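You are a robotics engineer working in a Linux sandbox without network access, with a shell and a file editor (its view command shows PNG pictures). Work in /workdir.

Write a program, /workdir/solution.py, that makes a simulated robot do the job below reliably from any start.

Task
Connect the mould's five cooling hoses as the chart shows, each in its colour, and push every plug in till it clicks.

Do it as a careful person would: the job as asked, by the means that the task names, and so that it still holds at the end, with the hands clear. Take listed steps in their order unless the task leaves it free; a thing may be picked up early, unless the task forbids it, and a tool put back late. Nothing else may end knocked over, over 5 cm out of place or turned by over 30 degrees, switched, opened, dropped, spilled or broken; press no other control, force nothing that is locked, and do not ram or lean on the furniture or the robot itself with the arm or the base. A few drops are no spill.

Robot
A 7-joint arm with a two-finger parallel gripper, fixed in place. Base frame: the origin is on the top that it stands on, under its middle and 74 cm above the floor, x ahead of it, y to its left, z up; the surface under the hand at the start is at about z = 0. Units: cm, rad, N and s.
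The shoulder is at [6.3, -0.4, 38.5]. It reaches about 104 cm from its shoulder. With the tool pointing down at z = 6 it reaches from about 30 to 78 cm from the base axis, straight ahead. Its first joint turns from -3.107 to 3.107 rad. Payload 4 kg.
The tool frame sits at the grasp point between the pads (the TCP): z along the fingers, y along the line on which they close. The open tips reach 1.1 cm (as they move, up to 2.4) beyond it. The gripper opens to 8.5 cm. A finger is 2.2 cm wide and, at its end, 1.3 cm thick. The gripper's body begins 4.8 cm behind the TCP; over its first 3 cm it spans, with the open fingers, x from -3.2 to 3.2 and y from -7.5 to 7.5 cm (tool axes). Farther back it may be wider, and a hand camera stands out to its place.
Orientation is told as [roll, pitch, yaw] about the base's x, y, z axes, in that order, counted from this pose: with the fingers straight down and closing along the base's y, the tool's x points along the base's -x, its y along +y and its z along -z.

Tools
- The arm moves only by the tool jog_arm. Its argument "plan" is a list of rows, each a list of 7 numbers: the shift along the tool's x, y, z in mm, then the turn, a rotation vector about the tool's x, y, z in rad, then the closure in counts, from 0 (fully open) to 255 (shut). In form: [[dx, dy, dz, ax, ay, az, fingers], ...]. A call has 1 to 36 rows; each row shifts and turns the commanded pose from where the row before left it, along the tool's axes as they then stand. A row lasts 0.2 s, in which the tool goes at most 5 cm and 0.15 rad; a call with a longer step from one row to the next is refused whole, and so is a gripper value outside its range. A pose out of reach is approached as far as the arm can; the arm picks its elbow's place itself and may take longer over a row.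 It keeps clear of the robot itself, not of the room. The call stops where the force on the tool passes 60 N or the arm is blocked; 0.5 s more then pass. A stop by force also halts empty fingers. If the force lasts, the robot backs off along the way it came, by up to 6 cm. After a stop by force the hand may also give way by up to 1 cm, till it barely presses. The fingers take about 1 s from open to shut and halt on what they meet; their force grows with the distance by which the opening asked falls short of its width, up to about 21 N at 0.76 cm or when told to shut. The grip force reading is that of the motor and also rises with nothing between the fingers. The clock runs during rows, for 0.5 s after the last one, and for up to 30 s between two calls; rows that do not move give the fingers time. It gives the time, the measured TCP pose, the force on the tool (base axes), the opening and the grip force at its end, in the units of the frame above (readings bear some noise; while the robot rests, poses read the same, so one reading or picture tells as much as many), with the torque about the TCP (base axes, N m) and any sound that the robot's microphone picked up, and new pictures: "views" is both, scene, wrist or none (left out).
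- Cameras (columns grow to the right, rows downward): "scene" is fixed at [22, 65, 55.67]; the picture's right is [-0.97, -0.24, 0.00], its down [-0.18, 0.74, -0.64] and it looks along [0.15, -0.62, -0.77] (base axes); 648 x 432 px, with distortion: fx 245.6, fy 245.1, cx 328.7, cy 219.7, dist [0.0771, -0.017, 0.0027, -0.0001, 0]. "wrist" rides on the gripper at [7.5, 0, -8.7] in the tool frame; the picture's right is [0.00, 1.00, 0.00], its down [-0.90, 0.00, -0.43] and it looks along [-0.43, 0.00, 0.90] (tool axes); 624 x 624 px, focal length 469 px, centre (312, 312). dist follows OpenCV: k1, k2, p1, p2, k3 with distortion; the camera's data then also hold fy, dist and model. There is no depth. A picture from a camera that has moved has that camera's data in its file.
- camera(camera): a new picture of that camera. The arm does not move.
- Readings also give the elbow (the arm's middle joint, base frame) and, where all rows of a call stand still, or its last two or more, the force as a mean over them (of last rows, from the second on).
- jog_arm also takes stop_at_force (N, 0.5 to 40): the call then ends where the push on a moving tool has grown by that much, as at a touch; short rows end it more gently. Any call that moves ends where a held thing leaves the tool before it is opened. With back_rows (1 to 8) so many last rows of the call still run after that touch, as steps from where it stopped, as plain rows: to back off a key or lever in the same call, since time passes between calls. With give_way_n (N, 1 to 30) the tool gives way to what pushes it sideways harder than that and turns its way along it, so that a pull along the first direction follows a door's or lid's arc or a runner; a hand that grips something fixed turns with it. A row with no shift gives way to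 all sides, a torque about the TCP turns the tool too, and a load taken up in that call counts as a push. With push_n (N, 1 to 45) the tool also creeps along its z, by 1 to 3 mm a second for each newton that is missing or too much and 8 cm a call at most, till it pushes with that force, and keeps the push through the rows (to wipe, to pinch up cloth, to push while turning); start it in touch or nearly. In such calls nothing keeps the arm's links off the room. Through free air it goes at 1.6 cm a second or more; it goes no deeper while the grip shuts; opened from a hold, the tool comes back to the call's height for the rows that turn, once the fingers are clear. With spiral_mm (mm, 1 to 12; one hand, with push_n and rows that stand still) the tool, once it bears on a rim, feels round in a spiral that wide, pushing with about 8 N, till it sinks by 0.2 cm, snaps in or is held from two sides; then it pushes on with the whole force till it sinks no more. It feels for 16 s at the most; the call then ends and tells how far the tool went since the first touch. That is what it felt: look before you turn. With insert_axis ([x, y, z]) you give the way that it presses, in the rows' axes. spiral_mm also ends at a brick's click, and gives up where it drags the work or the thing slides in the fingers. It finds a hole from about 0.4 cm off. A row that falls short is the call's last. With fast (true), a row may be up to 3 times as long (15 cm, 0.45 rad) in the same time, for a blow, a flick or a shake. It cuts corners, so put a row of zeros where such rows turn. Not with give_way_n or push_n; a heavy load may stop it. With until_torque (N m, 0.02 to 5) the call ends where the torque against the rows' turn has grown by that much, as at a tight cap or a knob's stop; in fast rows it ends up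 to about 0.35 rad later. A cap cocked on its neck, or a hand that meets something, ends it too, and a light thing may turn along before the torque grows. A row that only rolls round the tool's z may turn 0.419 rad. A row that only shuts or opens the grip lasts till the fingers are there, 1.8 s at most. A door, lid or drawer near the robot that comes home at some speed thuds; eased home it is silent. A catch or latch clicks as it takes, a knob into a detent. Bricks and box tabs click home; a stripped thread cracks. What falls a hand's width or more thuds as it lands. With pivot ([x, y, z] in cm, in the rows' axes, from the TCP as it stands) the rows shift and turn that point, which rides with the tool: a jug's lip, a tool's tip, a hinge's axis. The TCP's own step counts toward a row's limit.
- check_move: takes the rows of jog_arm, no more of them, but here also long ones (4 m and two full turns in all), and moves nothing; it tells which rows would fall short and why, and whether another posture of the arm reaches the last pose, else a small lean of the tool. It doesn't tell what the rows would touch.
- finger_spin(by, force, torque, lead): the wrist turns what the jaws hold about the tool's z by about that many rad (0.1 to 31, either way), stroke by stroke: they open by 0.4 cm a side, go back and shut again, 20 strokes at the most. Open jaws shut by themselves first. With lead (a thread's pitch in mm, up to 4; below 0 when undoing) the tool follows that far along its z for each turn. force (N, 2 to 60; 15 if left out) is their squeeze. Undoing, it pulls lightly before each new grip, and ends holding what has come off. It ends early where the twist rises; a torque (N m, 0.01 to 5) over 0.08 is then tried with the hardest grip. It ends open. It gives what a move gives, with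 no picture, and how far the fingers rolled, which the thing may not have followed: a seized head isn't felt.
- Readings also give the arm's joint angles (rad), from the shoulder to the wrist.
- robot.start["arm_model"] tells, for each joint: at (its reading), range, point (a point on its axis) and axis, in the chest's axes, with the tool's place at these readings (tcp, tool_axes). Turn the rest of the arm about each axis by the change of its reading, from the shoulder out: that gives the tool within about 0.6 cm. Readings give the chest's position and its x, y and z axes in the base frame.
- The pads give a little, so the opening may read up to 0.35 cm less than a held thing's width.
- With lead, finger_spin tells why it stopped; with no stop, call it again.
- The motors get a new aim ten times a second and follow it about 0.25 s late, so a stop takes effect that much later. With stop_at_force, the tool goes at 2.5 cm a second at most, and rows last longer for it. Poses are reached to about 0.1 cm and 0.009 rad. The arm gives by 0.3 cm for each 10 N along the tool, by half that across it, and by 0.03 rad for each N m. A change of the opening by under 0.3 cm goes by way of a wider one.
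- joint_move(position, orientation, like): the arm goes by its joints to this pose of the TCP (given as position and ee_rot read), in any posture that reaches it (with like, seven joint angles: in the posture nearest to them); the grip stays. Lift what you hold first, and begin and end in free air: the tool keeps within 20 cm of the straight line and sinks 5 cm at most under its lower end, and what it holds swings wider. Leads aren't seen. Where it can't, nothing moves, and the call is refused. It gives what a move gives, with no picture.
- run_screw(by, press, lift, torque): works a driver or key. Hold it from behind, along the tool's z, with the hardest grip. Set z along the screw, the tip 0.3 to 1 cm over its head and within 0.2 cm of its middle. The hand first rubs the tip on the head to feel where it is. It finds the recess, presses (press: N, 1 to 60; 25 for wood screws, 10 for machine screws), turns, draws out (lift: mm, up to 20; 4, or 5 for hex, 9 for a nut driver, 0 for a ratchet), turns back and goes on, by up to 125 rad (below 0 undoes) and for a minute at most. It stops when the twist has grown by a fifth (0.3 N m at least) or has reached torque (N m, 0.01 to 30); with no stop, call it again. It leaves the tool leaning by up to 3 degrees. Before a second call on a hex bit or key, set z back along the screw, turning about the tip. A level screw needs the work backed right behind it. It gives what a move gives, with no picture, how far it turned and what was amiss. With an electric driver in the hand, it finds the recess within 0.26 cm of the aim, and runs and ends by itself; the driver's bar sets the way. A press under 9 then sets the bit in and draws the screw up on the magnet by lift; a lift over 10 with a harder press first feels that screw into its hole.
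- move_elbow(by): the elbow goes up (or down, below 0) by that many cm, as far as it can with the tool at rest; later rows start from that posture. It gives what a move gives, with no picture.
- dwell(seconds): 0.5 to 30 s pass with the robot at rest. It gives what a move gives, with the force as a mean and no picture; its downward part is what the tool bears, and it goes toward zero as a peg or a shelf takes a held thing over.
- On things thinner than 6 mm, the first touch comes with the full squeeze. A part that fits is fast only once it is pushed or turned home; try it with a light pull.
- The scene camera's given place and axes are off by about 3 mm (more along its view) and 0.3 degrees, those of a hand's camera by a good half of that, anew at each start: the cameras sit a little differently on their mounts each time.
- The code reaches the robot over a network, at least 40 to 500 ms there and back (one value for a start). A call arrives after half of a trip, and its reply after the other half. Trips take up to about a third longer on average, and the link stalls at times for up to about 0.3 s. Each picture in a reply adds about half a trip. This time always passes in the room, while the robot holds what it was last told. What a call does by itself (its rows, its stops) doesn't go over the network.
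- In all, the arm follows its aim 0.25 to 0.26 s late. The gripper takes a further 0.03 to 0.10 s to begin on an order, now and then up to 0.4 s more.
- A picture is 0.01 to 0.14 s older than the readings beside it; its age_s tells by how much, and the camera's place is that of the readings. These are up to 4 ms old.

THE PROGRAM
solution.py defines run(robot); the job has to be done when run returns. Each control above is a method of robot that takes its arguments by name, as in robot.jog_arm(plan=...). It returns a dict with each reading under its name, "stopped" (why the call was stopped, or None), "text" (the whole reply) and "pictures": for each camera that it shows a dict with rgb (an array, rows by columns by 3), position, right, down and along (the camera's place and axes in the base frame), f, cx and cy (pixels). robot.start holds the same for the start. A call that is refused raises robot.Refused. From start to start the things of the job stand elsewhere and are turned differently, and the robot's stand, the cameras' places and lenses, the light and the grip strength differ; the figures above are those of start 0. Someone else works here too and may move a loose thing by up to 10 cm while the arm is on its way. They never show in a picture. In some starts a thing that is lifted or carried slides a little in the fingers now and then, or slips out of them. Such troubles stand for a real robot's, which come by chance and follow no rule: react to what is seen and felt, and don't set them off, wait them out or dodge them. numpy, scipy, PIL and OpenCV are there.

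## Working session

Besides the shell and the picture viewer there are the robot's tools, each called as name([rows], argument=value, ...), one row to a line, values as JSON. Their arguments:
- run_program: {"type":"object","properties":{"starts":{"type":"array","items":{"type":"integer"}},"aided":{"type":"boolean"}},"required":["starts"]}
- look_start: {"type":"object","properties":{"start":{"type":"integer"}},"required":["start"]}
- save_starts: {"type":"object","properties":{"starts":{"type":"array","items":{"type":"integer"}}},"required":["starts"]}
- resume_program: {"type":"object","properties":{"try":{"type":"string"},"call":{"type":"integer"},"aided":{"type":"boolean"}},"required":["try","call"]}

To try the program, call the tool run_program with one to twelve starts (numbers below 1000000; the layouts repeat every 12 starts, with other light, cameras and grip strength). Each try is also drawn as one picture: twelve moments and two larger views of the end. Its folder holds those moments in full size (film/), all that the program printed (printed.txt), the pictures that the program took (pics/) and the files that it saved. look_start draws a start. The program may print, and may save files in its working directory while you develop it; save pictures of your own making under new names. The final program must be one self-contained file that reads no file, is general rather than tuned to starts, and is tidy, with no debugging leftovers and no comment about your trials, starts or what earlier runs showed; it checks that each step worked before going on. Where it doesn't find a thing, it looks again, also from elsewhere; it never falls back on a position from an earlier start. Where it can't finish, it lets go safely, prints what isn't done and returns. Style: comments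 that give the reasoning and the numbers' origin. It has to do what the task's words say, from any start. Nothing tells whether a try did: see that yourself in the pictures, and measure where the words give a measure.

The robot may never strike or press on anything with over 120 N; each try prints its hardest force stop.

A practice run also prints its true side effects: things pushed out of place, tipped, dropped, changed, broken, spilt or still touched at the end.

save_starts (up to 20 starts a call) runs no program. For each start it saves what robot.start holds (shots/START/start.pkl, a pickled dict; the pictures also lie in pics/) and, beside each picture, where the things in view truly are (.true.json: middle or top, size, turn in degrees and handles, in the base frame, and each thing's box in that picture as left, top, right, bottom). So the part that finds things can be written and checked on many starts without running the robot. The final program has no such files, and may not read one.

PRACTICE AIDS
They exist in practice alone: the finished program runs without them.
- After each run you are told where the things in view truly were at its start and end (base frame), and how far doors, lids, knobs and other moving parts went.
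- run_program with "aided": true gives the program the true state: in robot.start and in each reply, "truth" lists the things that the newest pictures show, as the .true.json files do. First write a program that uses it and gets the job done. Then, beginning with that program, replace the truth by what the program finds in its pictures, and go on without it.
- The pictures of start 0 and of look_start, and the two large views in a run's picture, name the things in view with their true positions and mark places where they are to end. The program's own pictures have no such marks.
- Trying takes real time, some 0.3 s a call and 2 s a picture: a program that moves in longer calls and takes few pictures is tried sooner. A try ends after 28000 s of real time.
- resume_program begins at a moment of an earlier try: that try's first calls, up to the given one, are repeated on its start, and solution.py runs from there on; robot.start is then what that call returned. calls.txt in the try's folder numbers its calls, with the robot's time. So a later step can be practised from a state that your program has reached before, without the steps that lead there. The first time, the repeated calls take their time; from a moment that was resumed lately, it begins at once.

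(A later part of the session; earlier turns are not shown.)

```bash
cd /workdir/dev; cat p4_plug.py
```

```text
# ---------------------------------------------------------------- plugs in pictures

class Plug:
    """A plug's colour, the point where the hose enters it, and its axis towards the tip."""

    def __init__(self, colour, back, axis, score=0.0, socket=None):
        self.colour, self.back, self.axis = colour, np.asarray(back, float), unit(axis)
        self.score, self.socket = score, socket

    def moved(self, p, R):
        return Plug(self.colour, p + R @ self.back, R @ self.axis, self.score, self.socket)

    def in_tool(self, p, R):
        return self.moved(-R.T @ p, R.T)

    def at(self, s):
        return self.back + np.multiply.outer(s, self.axis)

    def apart(self, other):
        ends = np.array([0.0, PLUG_LENGTH])
        return norm(self.at(ends) - other.at(ends)).max()


def outline():
    """Points on the edges of a plug as a camera sees it. Each row holds the place (along the
    plug, sideways, towards the camera), the outward normal (along, sideways) and a weight."""
    def flank(s, radius, weight=1.0):
        return [(s, side * radius, 0, 0, side, weight) for side in (-1, 1)]

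    def ring(s, radius, angles, out, weight):
        return [(s, radius * math.sin(a), radius * math.cos(a), out, 0, weight) for a in angles]

    sleeve = [row for s in (0.9, 1.5, 2.1, 2.7) for row in flank(s, SLEEVE_RADIUS)]
    sleeve += flank(0.3, 0.65) + flank(-0.4, HOSE_RADIUS)
    sleeve += ring(SLEEVE_END, SLEEVE_RADIUS, (-0.7, -0.3, 0.3, 0.7), 1, 1.5)
    sleeve += ring(0.0, 0.58, (-1.1, -0.5, 0.5, 1.1), -1, 1.0)
    brass = flank(3.7, HEX_RADIUS, 0.5) + flank(4.5, NIPPLE_RADIUS) + flank(5.0, NIPPLE_RADIUS)
    brass += ring(SLEEVE_END, SLEEVE_RADIUS, (-0.7, 0.7), -1, 0.5)
    brass += ring(PLUG_LENGTH, 0.3, (-0.5, 0.5), 1, 2.0)
    return np.array(sleeve + brass), len(sleeve)


OUTLINE, SLEEVE_ROWS = outline()


def plug_scores(views, colour, back, axis, reach, sharp=0.0):
    """How well plug poses fit the pictures, from 0 to 1.

    Colours are compared reach cm inside and outside the outline. Highlights and reflections
    blur those, so a share of the score (sharp) can go to any step in the raw picture."""
    s, side, near, out_s, out_side, weight = OUTLINE.T
    total, count = 0.0, 0.0
    for view in views:
        ray = unit(back + 2.7 * axis - view.eye)
        sideways = unit(np.cross(axis, ray))
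        # A tip that points at the camera shows its far rim in outline.
        lift = near * np.where(s == PLUG_LENGTH, np.sign(dot(ray, axis))[:, None], 1)
        frame = np.stack([axis, sideways, np.cross(axis, sideways)], 1)
        points = back[:, None] + np.stack([s + 0 * lift, side + 0 * lift, lift], -1) @ frame
        uv = view.project(points)
        normal = view.project(points + 0.1 * np.c_[out_s, out_side, 0 * s] @ frame) - uv
        length = norm(normal)[..., None] + 1e-6
        step = normal / length * np.maximum(1.2, 10 * reach * length)
        both = np.stack([uv - step, uv + step])
        inside, outside = np.concatenate([lookup(view.maps[colour], both[:, :, :SLEEVE_ROWS]),
                                          lookup(view.maps["brass"], both[:, :, SLEEVE_ROWS:])], -1)
        fit = inside - outside
        if sharp:
            inside, outside = lookup(view.rgb, np.stack([uv - normal / length, uv + normal / length]))
            contrast = norm(inside - outside) / (norm(inside + outside) + 0.15)
            fit = (1 - sharp) * fit + sharp * 1.5 * contrast / (contrast + 0.15)
        seen = weight * view.shows(points, uv) / weight.sum()
        total, count = total + (seen * fit).sum(1), count + seen.sum(1)
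    return total / np.maximum(count, min(2, len(views)))


def climb(score, x, spread, rounds, rng):
    """Random search for the best score near x, narrowing as the best samples gather."""
    scatter = np.diag(spread)
    for _ in range(rounds):
        tries = x + rng.standard_normal((100, len(x))) @ scatter
        best = tries[np.argsort(-score(tries))[:14]]
        steps, x = best - x, best.mean(0)
        scatter = np.linalg.cholesky(0.7 * steps.T @ steps / 14 + 0.3 * scatter.T @ scatter).T
    return x


def fit_plug(views, plug, stages):
    """Refine a plug's pose. A stage is (reach, sharp) for plug_scores and a search radius."""
    rng = np.random.default_rng(0)
    views = [view for view in views if view.shows(plug.at(np.array([0.0, 2.7, 5.0]))).any()] or views
    for reach, sharp, radius in stages:
        middle, axis, turns = plug.at(2.7), plug.axis, np.array(square_to(plug.axis))

        def pose(x):
            tilted = unit(axis + x[:, 3:] @ turns)
            return middle + x[:, :3] - 2.7 * tilted, tilted

        def score(x):
            back, tilted = pose(x)
            sunk = np.maximum(0, 0.7 - back[:, 2] - tilted[:, 2] * np.array([[0.75], [HEX_END]])).max(0)
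            return plug_scores(views, plug.colour, back, tilted, reach, sharp) - 0.5 * sunk

        back, axis = pose(climb(score, np.zeros(5), radius * np.array([1, 1, 1, 0.4, 0.4]), 6, rng)[None])
        plug = Plug(plug.colour, back[0], axis[0])
    plug.score = plug_scores(views, plug.colour, plug.back[None], plug.axis[None], 0.25)[0]
    return plug


ROUGH = ((0.35, 0.0, 0.5), (0.15, 0.0, 0.2))
FINE = ((0.4, 0.0, 0.6), (0.15, 0.0, 0.2), (0.1, 0.6, 0.07))


def fit_held(view, plug, R):
    """Refine the pose of a plug between the pads, which leave it only their own plane.

    One picture tells its distance by its length, but its tilt only faintly, so it is taken
    to have stayed as it was unless the picture says otherwise."""
    rng, flat = np.random.default_rng(0), R[:, 1]
    frame = np.array([plug.axis, np.cross(flat, plug.axis), flat])

    def pose(x):
        axis = unit(plug.axis + x[:, 3:] @ frame[1:])
        return plug.at(2.2) + x[:, :3] @ frame - 2.2 * axis, axis

    def score(x, reach, sharp):
        unlikely = np.log1p((x / [0.4, 0.12, 0.12, 0.015, 0.03]) ** 2).sum(1)
        return plug_scores([view], plug.colour, *pose(x), reach, sharp) - 0.012 * unlikely

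    slides = np.arange(-2.0, 2.1, 0.1)[:, None] * np.eye(5)[0]
    x = slides[score(slides, 0.3, 0.0).argmax()]
    for reach, sharp, radius in ((0.25, 0.0, 0.3), (0.12, 0.5, 0.2), (0.1, 0.75, 0.1)):
        x = climb(lambda y: score(y, reach, sharp), x, radius * np.array([0.6, 1, 0.3, 0.3, 0.1]), 9, rng)
    back, axis = pose(x[None])
    return Plug(plug.colour, back[0], axis[0], plug_scores([view], plug.colour, back, axis, 0.25)[0])


def sphere(count):
    """Directions spread evenly on a spiral."""
    z = 1 - (2 * np.arange(count) + 1) / count
    return heading(2.39996 * np.arange(count)) * np.sqrt(1 - z * z)[:, None] + z[:, None] * UP


def share(views, name, points):
    """The part of the pictures showing these points in which they are of that colour."""
    seen = np.array([view.shows(points) for view in views])
    return (seen * [view.at(name, points) for view in views]).sum(0) / np.maximum(seen.sum(0), 2)


def plug_guesses(views, sockets):
    """Rough plug poses, the best first: brass that the pictures agree on, a sleeve behind it."""
    spots = [np.zeros((0, 3))]
    for view in views:
        blobs = view.maps["fitting"]
        peaks = np.argwhere((blobs > 0.45) & (blobs == cv2.dilate(blobs, np.ones((9, 9)))))[:150, ::-1]
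        if len(peaks):
            along = view.on_level(peaks[:, None], np.arange(0.75, 25, 0.3)[:, None])
            spots.append(along[np.arange(len(peaks)), share(views, "fitting", along).argmax(1)])
    spots = np.concatenate(spots)
    spots = spots[norm((spots[:, None] - (sockets - UP)) * [1, 1, 0.8]).min(-1) > 1.5]
    if not len(spots):
        return []
    agreed, kept = share(views, "fitting", spots), []
    for i in np.argsort(-agreed):
        if agreed[i] > 0.3 and (not kept or norm(spots[kept] - spots[i]).min() > 0.7):
            kept.append(i)
    spots, axes, guesses = spots[kept[:120]], sphere(200), []
    behind = spots[:, None, None] - axes[:, None] * np.array([[1.8], [3.0]])
    for colour in COLOURS if kept else ():
        sleeve = (share(views, colour, behind) * (behind[..., 2] > 0.1)).mean(-1)
        spot, way = np.nonzero((sleeve > 0.45) & (sleeve >= np.sort(sleeve, 1)[:, -6, None]))
        if len(spot):
            spot, way, s = np.tile(spot, 3), np.tile(way, 3), np.repeat([3.5, 4.1, 4.7], len(spot))
            back = spots[spot] - s[:, None] * axes[way]
            scores = plug_scores(views, colour, back, axes[way], 0.45)
            best = [max(np.flatnonzero(spot == i), key=scores.__getitem__) for i in set(spot)]
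            guesses += [Plug(colour, back[i], axes[way[i]], scores[i]) for i in best if scores[i] > 0.22]
    return sorted(guesses, key=lambda guess: -guess.score)


# ---------------------------------------------------------------- hoses in pictures

STRIDE = 1.5  # of a traced hose
SURE = 0.42  # a hose that is plain in the pictures comes to a price of 0.1 to 0.3, a lost one to over 0.5


def trail_maps(view):
    """For each colour, the price of a hose's centre line at each pixel: 0 on the middle of a
    thin stripe of it, 1 on plain ground, between on wide fields and under other hoses."""
    masks = {c: cv2.morphologyEx((view.maps[c] > 0.5).astype(np.uint8), cv2.MORPH_CLOSE, np.ones((3, 3)))
             for c in COLOURS}
    anything = cv2.dilate(np.maximum.reduce([*masks.values(), view.maps["fitting"] > 0.3]), np.ones((3, 3)))
    for colour, mask in masks.items():
        inside = cv2.distanceTransform(mask, cv2.DIST_L2, 5)
        outside = cv2.distanceTransform(1 - mask, cv2.DIST_L2, 5)
        widest = cv2.dilate(inside, np.ones((13, 13)))
        price = np.where(mask, 0.4 * (1 - inside / np.maximum(widest, 1)), np.minimum(0.4 + outside / 8, 1))
        price = np.where(mask & (widest > 12), 0.35, np.where(anything, np.minimum(price, 0.6), price))
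        view.maps[colour + " trail"] = cv2.GaussianBlur(price.astype(np.float32), (0, 0), 1.0)


def trail_price(views, colour, points):
    total, count = 0.0, 0.0
    for view in views:
        uv = view.project(points)
        seen = view.shows(points, uv)
        total, count = total + seen * lookup(view.maps[colour + " trail"], uv), count + seen
    # What fewer than two pictures show is neither ruled out nor confirmed.
    missing = np.maximum(0, 2.2 - count)
    return (total + 0.7 * missing) / (count + missing)


def rank_in_cell(keys):
    """For each row, how many earlier rows round to the same whole numbers."""
    cells = np.round(keys).astype(np.int64) @ (997 ** np.arange(keys.shape[1]))
    order = np.argsort(cells, kind="stable")
    rank = np.empty(len(cells), int)
    rank[order] = np.arange(len(cells)) - np.searchsorted(cells[order], cells[order])
    return rank


def trace(views, plug, room, goal=None):
    """Follow the hose from a plug for its whole length, keeping the best ways at each stride.

    goal is the far plug, if known. Gives the ways, each running two strides on into the
    far plug, and their mean prices."""
    rng = np.random.default_rng(0)
    ways, heads, bends, prices = plug.back[None, None], -plug.axis[None], np.zeros((1, 3)), np.zeros(1)
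    strides = round(HOSE_LENGTH[plug.colour] / STRIDE)
    stride = HOSE_LENGTH[plug.colour] / strides
    for left in range(strides - 1, -3, -1):
        parent = np.repeat(np.arange(len(ways)), max(8, 2400 // len(ways)))
        # A springy hose changes its bend but slowly.
        change = rng.standard_normal((len(parent), 3)) * rng.choice([0.08, 0.25], (len(parent), 1))
        head = unit(heads[parent] + 0.7 * bends[parent] + change)
        bend, point = head - heads[parent], ways[parent, -1] + head * stride
        price = prices[parent] + trail_price(views, plug.colour, point)
        price += 0.6 * dot(bend, bend) + 1.4 * norm(bend - 0.7 * bends[parent]) ** 2
        price += 2 * np.maximum(0, 0.3 - np.minimum(point[:, 2], room.distance(point) + 0.5))
        price += 0.2 * np.maximum(0, point[:, 2] - 14 - 0.4 * HOSE_LENGTH[plug.colour])  # no arch is higher
        ahead = np.maximum(0, norm(point - goal.back) - stride * abs(left) - 1.5) if goal else 0.0
        # No place may hold many ways, so that both branches at a crossing live on.
        keep = np.argsort(price + ahead)
        keep = keep[rank_in_cell(np.c_[point / 0.3, head / 0.25][keep]) == 0]
        keep = keep[rank_in_cell(point[keep] / 1.5) < 20][:300]
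        ways = np.concatenate([ways[parent[keep]], point[keep, None]], 1)
        heads, bends, prices = head[keep], bend[keep], price[keep]
    return ways, prices / (strides + 2)


class Hose:
    """A hose as the pictures show it: its centre line, a Plug at either end (a seated one
    first), a price that tells how poorly they show it, and the share of it that they bear out."""

    def __init__(self, line, plugs, price, shown=1.0):
        self.line, self.plugs, self.price, self.shown = line, plugs, price, shown
        self.colour, self.seated = plugs[0].colour, sum(plug.socket is not None for plug in plugs)
        self.plain = price < SURE and min(plug.score for plug in plugs) > 0.45

    def moved(self, p, R):
        return Hose(self.line @ R.T + p, [plug.moved(p, R) for plug in self.plugs], self.price)

    def spine(self):
        """Points about a stride apart from sleeve to sleeve, as many for all hoses of a colour."""
        line = resample(np.r_[[self.plugs[0].at(2.2)], self.line, [self.plugs[1].at(2.2)]], 0.1)
        return line[np.linspace(0, len(line) - 1, round(HOSE_LENGTH[self.colour] / STRIDE) + 4).astype(int)]

    def body(self):
        """Balls (x, y, z, radius) that fill the hose and its plugs."""
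        s = np.array([0.6, 1.3, 2.0, 2.7, 3.5, 4.3, 5.0])
        line = resample(self.line, 0.5)
        return np.concatenate([np.c_[line, np.full(len(line), HOSE_RADIUS)]] + [
            np.c_[plug.at(s), np.where(s < HEX_END, 0.8, NIPPLE_RADIUS)] for plug in self.plugs])


def seated(colour, name, sockets):
    """The plug that is home in a socket: its hex rests on the mouth."""
    return Plug(colour, sockets[name] + HEX_END * UP, -UP, 0.85, name)


def curve(plugs, bulge):
    """A hose that leaves both plugs in line with them, as a Bezier curve; bulge sets its length."""
    t = np.linspace(0, 1, 25)[:, None]
    a, b, c, d = plugs[0].back, plugs[0].at(-bulge), plugs[1].at(-bulge), plugs[1].back
    return (1 - t) ** 3 * a + 3 * t * (1 - t) * ((1 - t) * b + t * c) + t ** 3 * d


def guessed(plugs):
    """The hose between two plugs as it would run by itself."""
    length = HOSE_LENGTH[plugs[0].colour]
    lines = [curve(plugs, bulge) for bulge in np.linspace(0.1, 0.8, 22) * length]
    return Hose(min(lines, key=lambda line: abs(norm(np.diff(line, axis=0)).sum() - length)), plugs, 0.5)


def drooping(plug, way):
    """The hose from a seated plug as it would come to rest towards a level direction."""
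    span, dip = TAIL[plug.colour]
    back = plug.back * [1, 1, 0] + span * way + (0.8 + 5 * math.sin(dip)) * UP
    return guessed([plug, Plug(plug.colour, back, way * math.cos(dip) - UP * math.sin(dip))])


def loose_plugs(views, sockets):
    tried, plugs = [], []
    for guess in plug_guesses(views, sockets):
        if len(tried) < 22 and not (any(p.colour == guess.colour and p.apart(guess) < 1.5 for p in tried) or any(
                p.score > 0.7 and norm(p.at(3.8) - guess.at(3.8)) < 1.2 for p in tried)):
            tried.append(fit_plug(views, guess, ROUGH))
    for plug in sorted(tried, key=lambda p: -p.score):
        if plug.score > 0.4 and all(norm(plug.at(3.8) - other.at(3.8)) > 1.1 for other in plugs):
            plugs.append(plug)
    return plugs


def far_plug(views, colour, ways, prices):
    """The plug that best ends one of the traced ways; its score is 0 where none is seen."""
    # The strides don't measure the length exactly, so it may sit a little either way.
    way, shift = np.repeat(np.arange(len(ways)), 5), np.tile([-1.6, -0.8, 0, 0.8, 1.6], len(ways))
    axis = unit(ways[way, -1] - ways[way, -3])
    back = ways[way, -3] + shift[:, None] * axis
    best = (plug_scores(views, colour, back, axis, 0.45) - 4 * prices[way]).argmax()
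    far = fit_plug(views, Plug(colour, back[best], axis[best]), ROUGH)
    return far if far.score > 0.3 else Plug(colour, ways[way[best], -3], axis[best])


def hose_options(views, room, plug, ends, known):
    """The hose from a plug to each of the ends that it may have; known if there is but one."""
    ways, prices = trace(views, plug, room, ends[0] if known else None)
    if not known:
        far = far_plug(views, plug.colour, ways, prices)
        ends = ends + [far] * all(far.apart(end) > 2 for end in ends)
    for end in ends:
        miss = np.maximum(0, norm(ways[:, -3] - end.back) - 1.2) + norm(unit(ways[:, -1] - ways[:, -3]) - end.axis)
        best = (prices + 0.05 * miss).argmin()
        if miss[best] < 4:
            line = np.r_[ways[best, :-3], [end.back]]
            price = prices[best] + 0.05 * miss[best] + 0.2 * (1.7 - plug.score - end.score)
            shown = np.cumsum(0.45 - trail_price(views, plug.colour, line)).argmax() / (len(line) - 1)
            yield Hose(line[::-1], [end, plug], price) if end.socket else Hose(line, [plug, end], price, shown)


def seen_again(views, hose):
    """A hose of the last look, priced by the new pictures; a fresh trace is to be preferred."""
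    plugs = [plug if plug.socket else fit_plug(views, plug, ROUGH[1:]) for plug in hose.plugs]
    price = trail_price(views, hose.colour, hose.line).mean() + 0.2 * (1.7 - sum(plug.score for plug in plugs)) + 0.12
    return Hose(hose.line, plugs, min(price, 0.48) if hose.seated == 2 else price)


def find_hoses(views, room, sockets, home, before):
    """All hoses that the pictures show; home names the sockets that have their plugs."""
    def gain(choice):
        total = sum(0.6 + 0.3 * hose.seated - hose.price for hose in choice)
        for one, other in itertools.combinations(choice, 2):
            if any(norm(a.at(2.7) - b.at(2.7)) < 1.1 for a in one.plugs for b in other.plugs):
                return -1.0
            total -= 0.4 * np.mean(cKDTree(resample(one.line, 0.3)).query(other.line)[0] < 0.5)
        return total

    def names(plugs):
        return {plug.socket for plug in plugs if plug.socket}

    plugs, hoses = loose_plugs(views, np.array(list(sockets.values()))), []
    for colour in COLOURS:
        lines = [[seated(colour, name, sockets) for name in line[1:] if name in home]
                 for line in CHART if line[0] == colour]
        ends = [line[0] for line in lines if len(line) == 1]
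        wanted = sum(2 - len(line) for line in lines)
        ends += [plug for plug in plugs if plug.colour == colour][:wanted + bool(wanted)]
        options = [seen_again(views, hose) for hose in before if hose.colour == colour
                   and (hose.plain or hose.seated == 2) and names(hose.plugs) in map(names, lines)]
        for line in lines:
            if len(line) == 2:
                options += [guessed(line), *hose_options(views, room, line[0], line[1:], True),
                            *hose_options(views, room, line[1], line[:1], True)]
        for plug in ends:
            partners = [end for end in ends if end is not plug and not (end.socket and plug.socket)]
            options += hose_options(views, room, plug, partners, False)
        choices = (choice for size in range(len(lines) + 1) for choice in itertools.combinations(options, size))
        # No more hoses can lie loose than the chart has lines not yet begun.
        hoses += max((choice for choice in choices if sum(not hose.seated for hose in choice) <= lines.count([])), key=gain)
    return hoses
```

```bash
cd /workdir/dev; cat p7_plan.py
```

```text
# ---------------------------------------------------------------- choosing the next move

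DEPTH = PLUG_LENGTH - HEX_END  # of a seated nipple
# A plug to take and the socket for it. risk is the part of the price that moving the hose first could save.
Connect = namedtuple("Connect", "price risk hose end name hold lean")
# A hose to take at one Pose, lift by rise and lay down at another.
Shift = namedtuple("Shift", "price hose hold rise drop tether")


def reachable(planner, p, R, price):
    """Postures for poses that the hand can come to along its fingers, their pose's index and price."""
    kin = planner.kin
    q, owner = kin.postures(p, R) if len(p) else (np.zeros((0, 7)), np.zeros(0, int))
    if not len(q):
        return q, owner, price[owner]
    steps, good = kin.slide(q, (p - 7 * R[:, :, 2])[owner], R[owner])
    good &= (kin.room_to_limits(q) > 0.12) & (planner.gaps(steps[:, -1])[0] > 0.8)
    return q[good], owner[good], (price[owner] + kin.strain(q))[good]


def distinct(q, price, count):
    """The indices of the cheapest postures that aren't much alike."""
    kept = []
    for i in np.argsort(price):
        if len(kept) < count and np.isfinite(price[i]) and all(norm(q[i] - q[k]) > 0.6 for k in kept):
            kept.append(i)
    return kept


def way_in(planner, hold):
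    """For Arm.travel: the way to 7 cm short of a hold."""
    return lambda start: planner.route(start, hold.p[None] - 7 * hold.R[:, 2], hold.R[None], near=hold.q)


class Carriage:
    """The ways in which a plug, held so, can be brought upright before its socket.

    legs holds for each way the postures to go through, prices their prices, and falls the
    direction in which the hose will then leave the socket."""

    def __init__(self, station, hose, end, name, held):
        far, mouth, kin = hose.plugs[1 - end], station.sockets[name], station.arm.kin
        # The short hose hangs clear of the bench from its first plug; the long ones drag their tails.
        hangs = not hose.seated and HOSE_LENGTH[hose.colour] < 30
        reach = HOSE_LENGTH[hose.colour] - 3 if hose.seated else np.inf
        self.planner = station.planner(PLUG_GRIP, hose, held, Tether(far.back, reach, 0.1 if hangs else 1.0))
        side = np.radians(np.arange(15, 166, 15))  # where the hand stands; the front is at 90 degrees
        R = stood_up(held, station.yaw + side + math.pi)
        tip, outward = held.at(PLUG_LENGTH), heading(station.yaw + side)
        if hangs:  # it falls to where its plug last leant: make that in front of the mould, off the hand
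            falls = heading(station.yaw + np.radians(np.where(side < 1.5, 128, 52)))
        else:
            falls = unit((far.back - mouth) * [1, 1, 0]) + 0 * outward
        # A hose that leaves on the hand's side comes to lie on the fingers; a whole arch rises above them.
        apart = np.arccos(np.clip(dot(outward, falls), -1, 1))
        price = (0.4 if hose.seated else 1.0) * (2.5 * np.maximum(0, 1.5 - apart) + 6 * np.maximum(0, 0.7 - apart))
        price += 0.8 * np.abs(side - math.pi / 2) + self.tightness(mouth - R @ tip, R)
        clear = np.flatnonzero(np.isfinite(price))
        q, owner, price = reachable(self.planner, (mouth - R @ tip)[clear], R[clear], price[clear])
        owner, legs, good = clear[owner], [], True
        # The plug is measured again 7 cm before the socket, where its hose doesn't hide it.
        stops = [(mouth + 2 * UP + 7 * outward, R)]
        if hangs:
            stops.append((mouth + 8 * UP + 10 * outward, spin(0.55 * np.cross(UP, falls)) @ R))
        for at, R in stops if len(q) else ():
            steps, reached = kin.slide(q, (at - R @ tip)[owner], R[owner])
            q, good = steps[:, -1], good & reached & (self.planner.gaps(steps)[0].min(1) > 0.3)
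            legs.insert(0, q)
        self.legs = np.stack(legs, 1)[good] if legs else np.zeros((0, 1, 7))
        self.prices, self.falls = (price[good], falls[owner[good]]) if legs else (price, falls[:0])

    def tightness(self, p, R):
        """A price for what is near the hand as it pushes the plug in and leaves it."""
        balls, room = np.r_[finger_balls(READY), HAND_BALLS], self.planner.room
        stops = np.stack([p - DEPTH * UP, p + UP, p + UP - 3.5 * R[:, :, 2], p + UP - 7 * R[:, :, 2]], 1)
        centres = place(balls, stops, R[:, None])
        hard = (room.clearance(centres, balls[:, 3]) + 0.6 * (balls[:, 3] < 0.7)).min((1, 2))
        soft = room.hose_gap(centres, balls[:, 3]).min((1, 2))
        return np.where(hard > 0.3, 2 * np.maximum(0, 0.8 - hard) + 0.8 * np.maximum(0, 1 - soft), np.inf)

    def route(self, start):
        return self.planner.plan(start, self.legs[:, 0], self.prices)

    def start(self, q):
        """The lift from the posture in which the plug is taken and the Route from there, or None."""
        lift = self.planner.way_out(q, 9, UP)
        route = lift and self.route(lift[1])
        return route and (lift[0], route)


class Chooser:
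    """Weighs what can be done next. Whatever it gives has a clear way from beginning to end."""

    def __init__(self, station):
        self.station, self.kin = station, station.arm.kin
        self.misses = []  # (what, where) of the holds tried since a plug was last seated
        self.catches = Counter()  # by colour, how often a hose didn't come along

    def missed(self, what, point):
        return sum(norm(point - where) < 2 for kind, where in self.misses if kind == what)

    def choose(self):
        station = self.station
        # A hose that has held back three times is trapped, and isn't forced.
        trapped = [colour for colour in COLOURS if self.catches[colour] >= 3]
        due = [(hose, names) for hose, names in station.due() if hose.colour not in trapped]
        if not due:
            raise Stuck(f"a {trapped[0]} hose is trapped" if trapped else "the next hose isn't to be seen")
        shifts = sum(kind == "shift" for kind, _ in self.misses)
        # A loose hose on the blocks would be caught under the arches, so it is taken off first.
        for hose in station.hoses if len(station.home) % 2 == 0 and shifts < 2 else ():
            if not hose.seated and hose.price < SURE + 0.1 and hose.colour not in trapped:
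                move = station.astray(hose) and self.shift(hose)
                if move:
                    return move
        best = self.connect(due)
        if best is None or best.risk > 3.5 + 1.5 * shifts:
            hoses = {id(hose): hose for hose, _ in due}.values()
            move = min(filter(None, map(self.shift, hoses)), key=lambda move: move.price, default=None)
            if move and (best is None or move.price + 1 < best.risk):
                return move
        if best is None:
            raise Stuck("no plug can be reached")
        return best

    # Seating a plug.

    def connect(self, due):
        """The cheapest Connect, or None. Ways are worked out only as long as they can still win."""
        plans, best = [], None
        for hose, names in due:
            # The tail of a hose that is begun mustn't be mixed up with a plug of its twin.
            twins = sum(line[0] == hose.colour and not self.station.home.issuperset(line[1:]) for line in CHART) > 1
            if hose.price < (SURE + 0.05 if hose.seated and twins else SURE + 0.2):
                plans += [plan for end in range(hose.seated, 2) if hose.plugs[end].score > 0
                          for plan in self.holds_for(hose, end, names)]
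        planner = self.station.planner(READY)
        for least, plan, carriage in sorted(plans, key=lambda entry: entry[0])[:24]:
            if best and least > best.price - 0.5:
                break
            start = carriage.start(plan.hold.q)
            log('  prove', plan.hose.colour, plan.end, plan.name, 'least %.1f risk %.1f' % (least, plan.risk), start and 'total %.1f' % (plan.price + start[1].price))
            if start and (best is None or plan.price + start[1].price < best.price):
                if way_in(planner, plan.hold)(self.station.arm.q):
                    best = plan._replace(price=plan.price + start[1].price)
        return best

    def holds_for(self, hose, end, names):
        """For good holds on a plug: the least whole price, the Connect without its way, the Carriage."""
        station, plug = self.station, hose.plugs[end]
        p, R, price, lean = plug_holds(station.room(hose, plug.at(2.7)), plug)
        q, owner, price = reachable(station.planner(READY), p[:24], R[:24], price[:24])
        price = price + 3.0 * self.missed("connect", plug.at(2.7)) + 6 * max(0.0, hose.price - 0.35)
        for name in names if len(q) else ():
            extra, least, carriages = self.aftermath(hose, end, name), np.full(len(q), np.inf), {}
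            for value in np.unique(lean[owner]):
                some = np.flatnonzero(lean[owner] == value)
                carriage = carriages[value] = Carriage(station, hose, end, name, plug.in_tool(p[owner[some[0]]], R[owner[some[0]]]))
                if len(carriage.legs):
                    least[some] = (0.6 * norm(q[some, None] - carriage.legs[:, 0]) + carriage.prices).min(1)
            for i in distinct(q, price + least, 7):
                k = owner[i]
                plan = Connect(price[i] + extra, price[i] + 0.3 * extra, hose, end, name, Pose(p[k], R[k], q[i]), lean[k])
                yield plan.price + least[i], plan, carriages[lean[k]]

    def prospect(self, room, plug):
        """The price of the best hold that the arm would have on a plug; 6 if it had none."""
        p, R, price, _ = plug_holds(room, plug, LEANS[[0, 3, 5]], ROLLS[:24:2])
        return min([6.0, *reachable(self.station.planner(READY), p[:5], R[:5], price[:5])[2]])

    def aftermath(self, hose, end, name):
        """A price for what seating a hose's first plug does to its tail and to other hoses."""
        if hose.seated:
            return 0.0
        station, far, mouth = self.station, hose.plugs[1 - end], self.station.sockets[name]
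        line, price = resample(hose.line, 0.3), 0.0
        for other in station.hoses:
            if other is not hose and not other.seated:
                apart, index = cKDTree(line[:, :2]).query(resample(other.line, 0.3)[:, :2])
                over = (resample(other.line, 0.3)[:, 2] - line[index, 2])[apart < 0.4]
                price += 2.0 * (len(over) > 0 and over.max() > 0.3)  # it would be lifted along
        if HOSE_LENGTH[hose.colour] < 30:
            return price
        # A tail that has to be pushed may buckle and end anywhere; one that is drawn follows.
        way, along = (far.back - mouth) * [1, 1, 0], unit((far.back - hose.plugs[end].back) * [1, 1, 0])
        price += 0.25 * max(0.0, TAIL[hose.colour][0] - way @ along - 3)
        tail = drooping(seated(hose.colour, name, station.sockets), unit(way)).plugs[1]
        over_edge = max(0.0, station.local(tail.at(PLUG_LENGTH))[1] - station.edge - 1)
        return price + 0.6 * self.prospect(station.room(hose), tail) + 0.7 * over_edge

    # Moving a hose so that its plugs lie free.

    def layings(self, hose):
        """(price, turn, Hose) for the best places to lay a hose down, the cheapest first.

        A hose with a seated plug is swung round that plug, a loose one is laid along the bench."""
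        station, room, spine = self.station, self.station.room(hose), hose.spine()
        flat = hose.plain and not station.astray(hose)
        if hose.seated:
            pivot = hose.plugs[0].back
            way = unit((spine[round(hose.shown * (len(spine) - 1))] - pivot) * [1, 1, 0])
            shape = hose if flat else drooping(hose.plugs[0], way)
            now = wrap(bearing(way) - station.yaw - math.pi / 2)  # counted from the front
            motions = [(turn, pivot) for turn in np.radians(np.arange(-78, 79, 6)) - now if abs(turn) > 0.08 or not flat]
        else:
            middle, length = len(spine) // 2, HOSE_LENGTH[hose.colour]
            pivot = spine[middle] * [1, 1, 0]
            way = unit(((spine[-1] - spine[0]) if flat else spine[middle + 1] - spine[middle - 1]) * [1, 1, 0])
            ends = [Plug(hose.colour, pivot + 0.8 * UP + sign * length / 2 * way, sign * way) for sign in (-1, 1)]
            shape = hose if flat else guessed(ends)
            square = wrap(2 * (station.yaw - bearing(way))) / 2
            motions = [(square + turn, station.world((u, v, 0))) for turn in (0, 0.15, -0.15)
                       for u in (-18, -11, -4) for v in (11, 14, 17, 20, 23)]
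        rated = []
        for turn, at in motions:
            new = shape.moved(at - spin(UP * turn) @ pivot, spin(UP * turn))
            v = station.local(new.body()[:, :3])[:, 1]
            price = 0.03 * new.plugs[1].apart(shape.plugs[1]) + max(0.0, v.max() - station.edge + 1)
            price += 0.0 if hose.seated else 0.5 * max(0.0, 9 - v.min())
            for plug in new.plugs[hose.seated:] if price < 6 else ():
                # It won't land exactly there, so the places to either side count too.
                for side in (-1.5, 0, 1.5):
                    near = plug.moved(side * square_to(plug.axis)[0], np.eye(3))
                    price += min([6.0, *plug_holds(room, near, LEANS[[0, 3]], ROLLS[:24:3])[2]]) / 5 / (2 - hose.seated)
            rated.append((price, turn, new))
        rated = [(price + 0.4 * np.mean([self.prospect(room, plug) for plug in new.plugs[hose.seated:]]), turn, new)
                 for price, turn, new in sorted(rated, key=lambda entry: entry[0])[:8]]
        return sorted(rated, key=lambda entry: entry[0])

    def shift(self, hose):
        """The best Shift for a hose, or None."""
        station, spine = self.station, hose.spine()
        room, planner = station.room(hose), station.planner(READY)
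        usable = np.arange(6 * hose.seated, round(hose.shown * (len(spine) - 1)) + (1 if hose.shown == 1 else -1))
        if not len(usable):
            return None
        # A thin hose turns to fit the pads, so they may be set askew to keep the hand off a block.
        index, sign, askew = (grid.ravel() for grid in np.meshgrid(usable, (-1, 1), (0, -0.5, 0.5)))
        axes = sign[:, None] * (spin(askew[:, None] * UP) @ unit(np.gradient(spine, axis=0))[index, :, None])[..., 0]
        p, R, which, lean, depth = holds(room, spine[index], axes, LEANS[[0, 3, 5]], ROLLS[:24:3], 1.5)
        index, astray = index[which], station.astray(hose)
        # The farther from the pinch, the more a plug lags behind.
        lag = STRIDE * (len(spine) - 1 - index if hose.seated else 0.6 * np.abs(index - len(spine) / 2))
        price = crowding(room, p, R) + 0.15 * lag + np.abs(askew[which]) + 0.5 * lean + 2 * self.missed("shift", p)
        # A traced hose may lie 1 cm lower than it seems; the pads should reach past it even so.
        price += 3 * np.maximum(0, 0.25 - depth - np.clip(spine[index, 2] - HOSE_RADIUS, 0, 1) * R[:, 2, 2] / np.cos(lean))
        order = [i for i in np.argsort(price) if price[i] < np.inf][:200]
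        p, R, price, index, lag = p[order], R[order], price[order], index[order], lag[order]
        for worth, turn, new in self.layings(hose)[:4] if order else ():
            p1, R1 = new.spine()[index] + (p - spine[index]) @ spin(UP * turn).T, spin(UP * turn) @ R
            p1[:, 2] = np.maximum(p1[:, 2], 1.1 - place(finger_balls(READY), 0 * p1, R1)[..., 2].min(1))
            total = price + np.minimum(crowding(room, p1 + UP, R1), 9)
            best = np.argsort(total)[:30]
            q, owner, total = reachable(planner, p[best], R[best], total[best])
            if not len(q):
                continue
            owner = best[owner]
            steps, good = self.kin.slide(q, p1[owner], R1[owner])
            good &= planner.gaps(steps[:, -1])[0] > 0
            for k in distinct(q, np.where(good, total, np.inf), 5):
                i = owner[k]
                # 5 cm clear the other hoses, and more does if a tail droops beyond the pinch.
                # From behind the blocks, the tail has to pass over them.
                rise = max(5.0, hose.seated * (3 + 0.6 * min(lag[i], 15)), astray * (28 - p[i, 2]))
                tether = Tether(hose.plugs[0].back, STRIDE * index[i] - 4, 1.0) if hose.seated else Tether(p[i], np.inf, 0.0)
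                while rise > 4 and norm(p[i] + rise * UP - tether.point) > tether.reach:
                    rise -= 1
                move = Shift(worth + 0.3 * total[k], hose, Pose(p[i], R[i], q[k]), rise, Pose(p1[i], R1[i], steps[k, -1]), tether)
                if self.way_over(move, q[k]) and way_in(planner, move.hold)(station.arm.q):
                    log('  shift', hose.colour, 'price %.1f %.1f' % (worth, total[k]), 'turn %.0f rise %.0f' % (math.degrees(turn), rise), station.local(p[i]), '->', station.local(p1[i]))
                    return move
        return None

    def way_over(self, move, q):
        """A Shift's Planner, its lift from the posture q and, for Arm.travel, its way on; or None."""
        planner, (p, R, near) = self.station.planner(HOSE_GRIP, move.hose, tether=move.tether), move.drop

        def find(start):
            return planner.route(start, p[None] + min(move.rise, 10) * UP, R[None], near=near)

        lift = planner.way_out(q, move.rise, UP)
        return lift and find(lift[1]) and (planner, lift[0], find)
```

```bash
cd /workdir/dev; cat p8_job.py dbg.py mk.sh lg.sh sm.sh ed.py
```

```text
# ---------------------------------------------------------------- the work

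class Job:
    PATIENCE = 9  # moves in a row that seat no plug
    ON_SLEEVE = (1.25, 1.66)  # a held sleeve reads 1.4 to 1.55 cm; more is the hex or a plug gripped askew

    def __init__(self, robot):
        self.arm = Arm(robot)
        self.station = Station(self.arm)
        self.chooser = Chooser(self.station)
        self.taken = None  # for what is in the fingers: the Pose at which it was taken, and its Planner

    def work(self):
        arm, station = self.arm, self.station
        arm.line(arm.p + 8 * UP, step=4)
        station.survey(station.find())
        most = idle = troubles = vain = 0
        while len(station.home) < 2 * len(CHART):
            if idle >= self.PATIENCE:
                raise Stuck("the work doesn't get on")
            move = None
            try:
                move = self.chooser.choose()
                (self.connect if isinstance(move, Connect) else self.shift)(move)
                troubles = vain = 0
            except (Stuck, arm.robot.Refused) as trouble:
                troubles, vain = troubles + 1, 0 if move else vain + 1
                if vain >= 3:  # three looks in a row have shown nothing to try
                    raise
                if isinstance(trouble, Caught):
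                    self.chooser.catches[move.hose.colour] += 1
                print(f"Looking again: {trouble}.")
                log('TROUBLE', trouble); log_scene(self)
                self.let_go()
            idle, most = (0 if len(station.home) > most else idle + 1), max(most, len(station.home))
            station.survey(widely=troubles > 1)

    def grip(self, p, R, slack, openings):
        """Come in along the fingers to within slack of a pose, shut them, and check what they hold."""
        arm = self.arm
        arm.line(p - 3 * R[:, 2], R, stop_at_force=12)
        if not arm.stopped:
            arm.line(p, R, step=0.35, rest=1, stop_at_force=8)
        if not arm.stopped and norm(p - arm.p) > 0.07:
            arm.nudge(p - arm.p, stop_at_force=8)
        log('  at grip', arm.R.T @ (arm.p - p), arm.stopped)
        if norm(p - arm.p) > slack:
            raise Stuck("something is in the fingers' way")
        arm.fingers(0)
        log('  opening', arm.opening)
        if not openings[0] < arm.opening < openings[1]:
            raise Stuck("the fingers didn't close on what they were to take")

    def shift(self, move):
        """Take a hose and lay it down elsewhere."""
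        arm = self.arm
        log('SHIFT', move.hose.colour)
        self.chooser.misses.append(("shift", move.hold.p))
        arm.fingers(READY)
        arm.travel(way_in(self.station.planner(READY), move.hold))
        self.grip(move.hold.p, move.hold.R, 1.2, (0.4, 1.9))  # the hose reads 0.65 cm, a hex 1.8
        way = self.chooser.way_over(move, arm.q)
        if not way:
            raise NoWay("there is no clear way for the hose")
        self.carry(move.hose, *way)
        arm.line(move.drop.p, move.drop.R, step=1.0, stop_at_force=6)
        self.release()

    def carry(self, hose, planner, lift, find):
        """Lift what the fingers hold and take it along a Route; by feel, if it was caught before."""
        arm = self.arm
        self.taken = (Pose(arm.p, arm.R, arm.q), planner)
        arm.draw(arm.p + lift)
        return arm.travel(find, by_feel=self.chooser.catches[hose.colour] > 0)

    def release(self):
        """Open a little, so as to catch nothing beside the fingers, and draw them back."""
        arm = self.arm
        self.taken = None
        arm.fingers(READY + 0.5)
        arm.line(arm.p - 7 * arm.R[:, 2])

    def connect(self, move):
        """Take a plug, carry it to its socket and seat it."""
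        arm, station, (_, _, hose, end, name, _, _) = self.arm, self.station, move
        log('CONNECT', hose.colour, end, name, 'price %.1f risk %.1f lean %.0f' % (move.price, move.risk, math.degrees(move.lean)))
        self.chooser.misses.append(("connect", hose.plugs[end].at(2.7)))
        held = self.take(move)
        carriage = Carriage(station, hose, end, name, held)
        start = carriage.start(arm.q)
        if not start:
            raise NoWay(f"there is no clear way to socket {name}")
        way = self.carry(hose, carriage.planner, start[0], carriage.route).index
        for posture in carriage.legs[way, 1:]:
            arm.read(arm.robot.dwell(seconds=2.0))  # the hanging hose swings to its side
            arm.follow(np.linspace(arm.q, posture, 5))
        outward, fall = -unit(arm.R[:, 2] * [1, 1, 0]), carriage.falls[way]
        log('  side %.0f fall %.0f' % tuple(np.degrees(wrap(bearing(np.array([outward, fall])) - station.yaw))))
        self.seat(self.check_held(held), held, name)
        log_scene(self)
        station.home.add(name)
        self.chooser.misses.clear()
        self.chooser.catches[hose.colour] = min(1, self.chooser.catches[hose.colour])
        plug = seated(hose.colour, name, station.sockets)
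        station.hoses.remove(hose)
        station.hoses.append(guessed([hose.plugs[0], plug]) if hose.seated else drooping(plug, fall))
        self.release()
        # The hose may lie on the hand, which therefore leaves level and away from it.
        self.withdraw(10, outward + 0.2 * UP - 0.9 * (fall - outward * (fall @ outward)) / max(0.3, norm(np.cross(fall, outward))))
        log_scene(self)

    def withdraw(self, length, liked):
        way = self.station.planner(self.arm.opening).way_out(self.arm.q, length, liked)
        if way:
            self.arm.line(self.arm.p + way[0])

    def take(self, move):
        """Measure a plug from two places near it, grip it, and give its pose in the tool's frame."""
        arm, station, (p, R, q), plug = self.arm, self.station, move.hold, move.hose.plugs[move.end]
        roll, back = (grid.ravel() for grid in np.meshgrid([0.45, -0.45, 0.28, -0.28], [9.0, 14.0]))
        rolled = spin(roll[:, None] * plug.axis)
        aside = plug.back + rolled @ (p - plug.back) - back[:, None] * (rolled @ R[:, 2])
        planner, views = station.planner(READY), []
        arm.fingers(READY)
        with contextlib.suppress(NoWay):  # one picture will do, if less well
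            arm.travel(lambda start: planner.route(start, aside, rolled @ R, 0.1 * back - 3 * np.abs(roll), q))
            views.append(station.picture())
        arm.travel(way_in(planner, move.hold))
        views.append(station.picture())
        seen = fit_plug(views, plug, FINE)
        log_plug(self, 'close', seen, plug, views)
        if seen.score < 0.4 or seen.apart(plug) > 1.8:
            raise Stuck("the plug isn't where it was")
        ps, Rs, price, _ = plug_holds(station.room(move.hose, plug.at(2.7)), seen, [move.lean])
        if not len(ps) or norm(turn_between(R, Rs)).min() > 0.4:
            raise Stuck("the plug lies too tight")
        best = (price + 8 * norm(turn_between(R, Rs))).argmin()
        self.grip(ps[best], Rs[best], 0.6, self.ON_SLEEVE)
        return centred(seen.in_tool(arm.p, arm.R))

    def check_held(self, held):
        """The held plug as it sits now: it may have slid."""
        arm = self.arm
        view = self.station.picture(fingers_hide=False)
        seen = fit_held(view, held.moved(arm.p, arm.R), arm.R)
        log_plug(self, 'held', seen, held.moved(arm.p, arm.R), [view])
        if arm.opening < 1.1 or seen.score < 0.3:
            raise Stuck("the plug has slipped out of the fingers")
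        seen = centred(seen.in_tool(arm.p, arm.R))
        # Farther out, the pads would bear on the sleeve's tapered end and let the plug pivot.
        if abs((seen.back - held.back) @ held.axis) > 0.65:
            raise Stuck("the plug has slid in the fingers")
        return seen

    def seat(self, held, proper, name):
        """Push the held plug into its socket till it clicks, and try it; proper is the hold as planned."""
        arm, mouth = self.arm, self.station.sockets[name]
        inward = unit(arm.R[:, 2] * [1, 1, 0])
        R = stood_up(held, bearing(inward[None]))[0]

        def tip():
            return arm.p + arm.R @ held.at(PLUG_LENGTH) - mouth

        def push(length, force):
            arm.line(arm.p - length * UP, step=0.1, stop_at_force=force)
            log('  push', force, tip(), arm.heard, bool(arm.stopped))
            return "snap" in arm.heard

        arm.line(mouth + 1.5 * UP - R @ held.at(PLUG_LENGTH), R, step=1.5)
        # The picture leaves the tip's place along the fingers least sure, so feel along that line.
        for along in (0.0, 0.22, -0.22, 0.44, -0.44, 0.7, -0.7):
            aim = along * inward + 0.4 * UP
            if tip()[2] < 0.2:
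                arm.line(arm.p + (0.4 - tip()[2]) * UP, R, step=0.6)
            arm.line(arm.p + aim - tip(), R, step=0.6)
            arm.nudge((aim - tip()) * [1, 1, 0])
            clicked = push(1.5, 9)
            if clicked or tip()[2] < -0.45:
                break
        else:
            raise Stuck(f"the plug didn't find socket {name}")
        # The catch takes at 13 to 17 N.
        clicked = clicked or push(2.4, 20) or push(2.4, 32)
        if not clicked:
            # It jams if it sits askew in the fingers. The socket holds it upright while they take it anew.
            depth, held, R = min(-tip()[2], 1.0), proper, stood_up(proper, bearing(inward[None]))[0]
            arm.fingers(READY)
            arm.line(mouth - depth * UP - R @ held.at(PLUG_LENGTH), R, step=0.3, rest=1, stop_at_force=8)
            arm.fingers(0)
            log('  regrip', arm.opening)
            if not (self.ON_SLEEVE[0] < arm.opening < self.ON_SLEEVE[1] and (push(2.4, 20) or push(2.4, 32))):
                raise Stuck(f"the plug didn't click in socket {name}")
        # A locked plug holds the hand back; a loose one comes out with under 2 N.
        arm.line(arm.p + 1.5 * UP, step=0.1, stop_at_force=5)
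        log('  pull', tip(), arm.heard, arm.stopped)
        if not arm.stopped or arm.opening < 1.1:
            raise Stuck(f"the plug isn't locked in socket {name}")

    def let_go(self):
        """Lay what is held back where it was taken, open the fingers and take the hand away."""
        arm = self.arm
        if self.taken and arm.opening > 0.4:
            (p, R, q), planner = self.taken
            with contextlib.suppress(Stuck):
                if any(norm(arm.p - at) < 5 for at in self.station.sockets.values()):
                    arm.line(arm.p + 3 * UP, step=0.3, stop_at_force=8)  # out of the socket first
                    if arm.stopped:
                        raise Stuck("the plug is held fast")
                if norm(arm.p - p) > 10:
                    arm.travel(lambda start: planner.route(start, p[None] + 8 * UP, R[None], near=q))
                arm.line(p + 0.3 * UP, R, step=1.0, stop_at_force=6)
        self.taken = None
        if arm.closure == 255:
            arm.fingers(READY + 0.5)
        if arm.p[2] < 28:
            self.withdraw(8, -arm.R[:, 2])


def run(robot):
    job = Job(robot)
    try:
        job.work()
    except (Stuck, robot.Refused) as trouble:
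        print(f"Giving up: {trouble}.")
        log('GIVING UP', trouble)
        job.let_go()
    for colour, *names in CHART:
        if not job.station.home.issuperset(names):
            print(f"Not done: the {colour} hose from {names[0]} to {names[1]}.")
    log('END', sorted(job.station.home), 'cpu %.0f' % time.process_time())

import pickle, time, sys
np.set_printoptions(precision=2, suppress=True, linewidth=200)
LOG = open('log.txt', 'a') if __name__ != 'offline' else sys.stdout
DEBUG = {'n': 0, 'truth': []}
def log(*a):
    print(*a, file=LOG, flush=True)
def log_reply(arm, reply):
    DEBUG['calls'] = DEBUG.get('calls', 0) + 1
    if arm.heard and 'snap' not in arm.heard: log('HEARD', arm.heard, 'at', reply['time'])
    if arm.stopped and 'force on the tool changed' not in arm.stopped: log('STOPPED', arm.stopped, 'at', reply['time'])
    DEBUG['t'] = reply['time']
def log_scene(job):
    if __name__ == 'offline': return
    DEBUG['s'] = DEBUG.get('s', 0) + 1
    cv2.imwrite('scene%02d.jpg' % DEBUG['s'], job.arm.robot.camera(camera='scene')['pictures']['scene']['rgb'][..., ::-1]); log('  scene', DEBUG['s'], 't %.0f' % DEBUG['t'])
def _true(job):
    r = job.arm.robot.camera(camera='wrist') if 'truth' in job.arm.robot.start else {}
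    T = r.get('truth', []); out = []
    C = [np.array(x['centre']) for x in T if x['name'] == 'hose plug']
    E = [np.array(e) for t in T if t['name'].endswith(' hose') for e in t['corners']]
    for c in C:
        e = min(E, key=lambda e: abs(norm(c - e) - 2.5)) if E else c
        out.append((c, unit(c - e)))
    return out
def log_plug(job, what, seen, before, views):
    T = _true(job); R = job.arm.R; s = ''
    DEBUG['k'] = DEBUG.get('k', 0) + 1
    if __name__ != 'offline': pickle.dump(dict(T=T, p=job.arm.p, R=R, before=before.__dict__, seen=seen.__dict__, eyes=[np.r_[v.given[0], v.given[1].ravel()] for v in views], ages=[v.age for v in views], error=job.station.mount.error, opening=job.arm.opening, blocks=job.station.blocks.boxes), open('%s%02d.pkl' % (what, DEBUG['k']), 'wb'))
    if T:
        c, d = min(T, key=lambda t: norm(t[0] - seen.at(2.7))); s = f'true err {R.T @ (seen.at(2.7) - c)} axis {R.T @ (seen.axis - d)}'
    log(' ', what, 'score %.2f' % seen.score, 'moved', R.T @ (seen.at(2.7) - before.at(2.7)), R.T @ (seen.axis - before.axis), s)
def log_hoses(st, views):
    DEBUG['n'] += 1
    log('survey', DEBUG['n'], len(views), 'views', 't %.0f' % DEBUG['t'], 'cpu %.0f' % time.process_time())
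    for h in st.hoses:
        log('   ', h.colour, '%.2f' % h.price + ('' if h.shown == 1 else ' shown %.2f' % h.shown), *[p.socket or f'{np.round(st.local(p.at(2.7))).astype(int)} {p.score:.2f}' for p in h.plugs], 'top %.0f' % h.line[:, 2].max())
    ims = []
    for v in views[:12]:
        im = (np.clip(v.rgb, 0, 1) * 255).astype(np.uint8).copy()
        for i, h in enumerate(st.hoses):
            col = [(0, 255, 0), (255, 255, 0), (255, 0, 255), (0, 255, 255), (255, 255, 255)][i % 5]
            cv2.polylines(im, [np.int32(v.project(h.line) * 8)], False, col, 1, cv2.LINE_AA, 3)
            for p in h.plugs: cv2.arrowedLine(im, *[tuple(map(int, x)) for x in v.project(p.at(np.array([0, 5.4])))], col, 1, cv2.LINE_AA, tipLength=.3)
        ims.append(cv2.resize(im, (480, 480), interpolation=cv2.INTER_AREA))
    while len(ims) % 4: ims.append(0 * ims[0])
    if __name__ != 'offline' and ims:
        cv2.imwrite('survey%02d.jpg' % DEBUG['n'], np.vstack([np.hstack(ims[i:i + 4]) for i in range(0, len(ims), 4)])[..., ::-1])
        pickle.dump(dict(hoses=[(h.line, [p.__dict__ for p in h.plugs], h.price, h.shown) for h in st.hoses], eyes=[np.r_[v.given[0], v.given[1].ravel()] for v in views], ages=[v.age for v in views], error=st.mount.error, sockets=st.sockets, q=st.arm.q, home=st.home, edge=st.edge, blocks=st.blocks.boxes, frame=(st.origin, st.axes, st.yaw)), open('survey%02d.pkl' % DEBUG['n'], 'wb'))
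cd /workdir/dev; cat p1_geom.py dbg.py p[2-9]*.py > ../solution.py; python3 -m py_compile ../solution.py
# condensed log: lg.sh run start from to width
grep -v '^  prove\|^  pull\|^  scene\|^calib' runs/$1_start$2/log.txt | awk '/^    [rb]|^  (push|at grip|opening|side|close|held)/{sub(/^ +/,""); printf " | %s", $0; next} {printf "\n%s", $0}' | sed -e 's/ top [0-9]*//g; s/ cpu [0-9]*//; s/  */ /g; s/stopped in row \([0-9]*\)[^|]*/STOP\1 /g; s/\[ /[/g' | cut -c1-${5:-250} | sed -n "$3,$4p"
# one line per try: sm.sh run
for d in /workdir/runs/$1_start*; do echo -n "${d##*start}: "; awk '/^CONNECT/{printf " %s/%s:", $4, $10} /^  push/{printf "%s", ($2==9?"p":$2==20?"P":"X"); if ($0 ~ /snap/) printf "!"} /^  regrip/{printf "R"} /^SHIFT/{printf " shift-%s", $2} /^HEARD/{printf "<%s>", $2} /^STOPPED/{printf "<S>"} /^TROUBLE/{printf "(T)"}' $d/log.txt; echo; done
def sub(f, a, b):
    s = open(f).read(); assert s.count(a) == 1, (f, a[:60], s.count(a)); open(f, 'w').write(s.replace(a, b))
def cut(f, a, b, new):
    """replace from the start of a up to (not including) b"""
    s = open(f).read(); assert s.count(a) == 1, (f, a[:60], s.count(a)); i = s.index(a); j = s.index(b, i + 1) if b else len(s); open(f, 'w').write(s[:i] + new + s[j:])
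```

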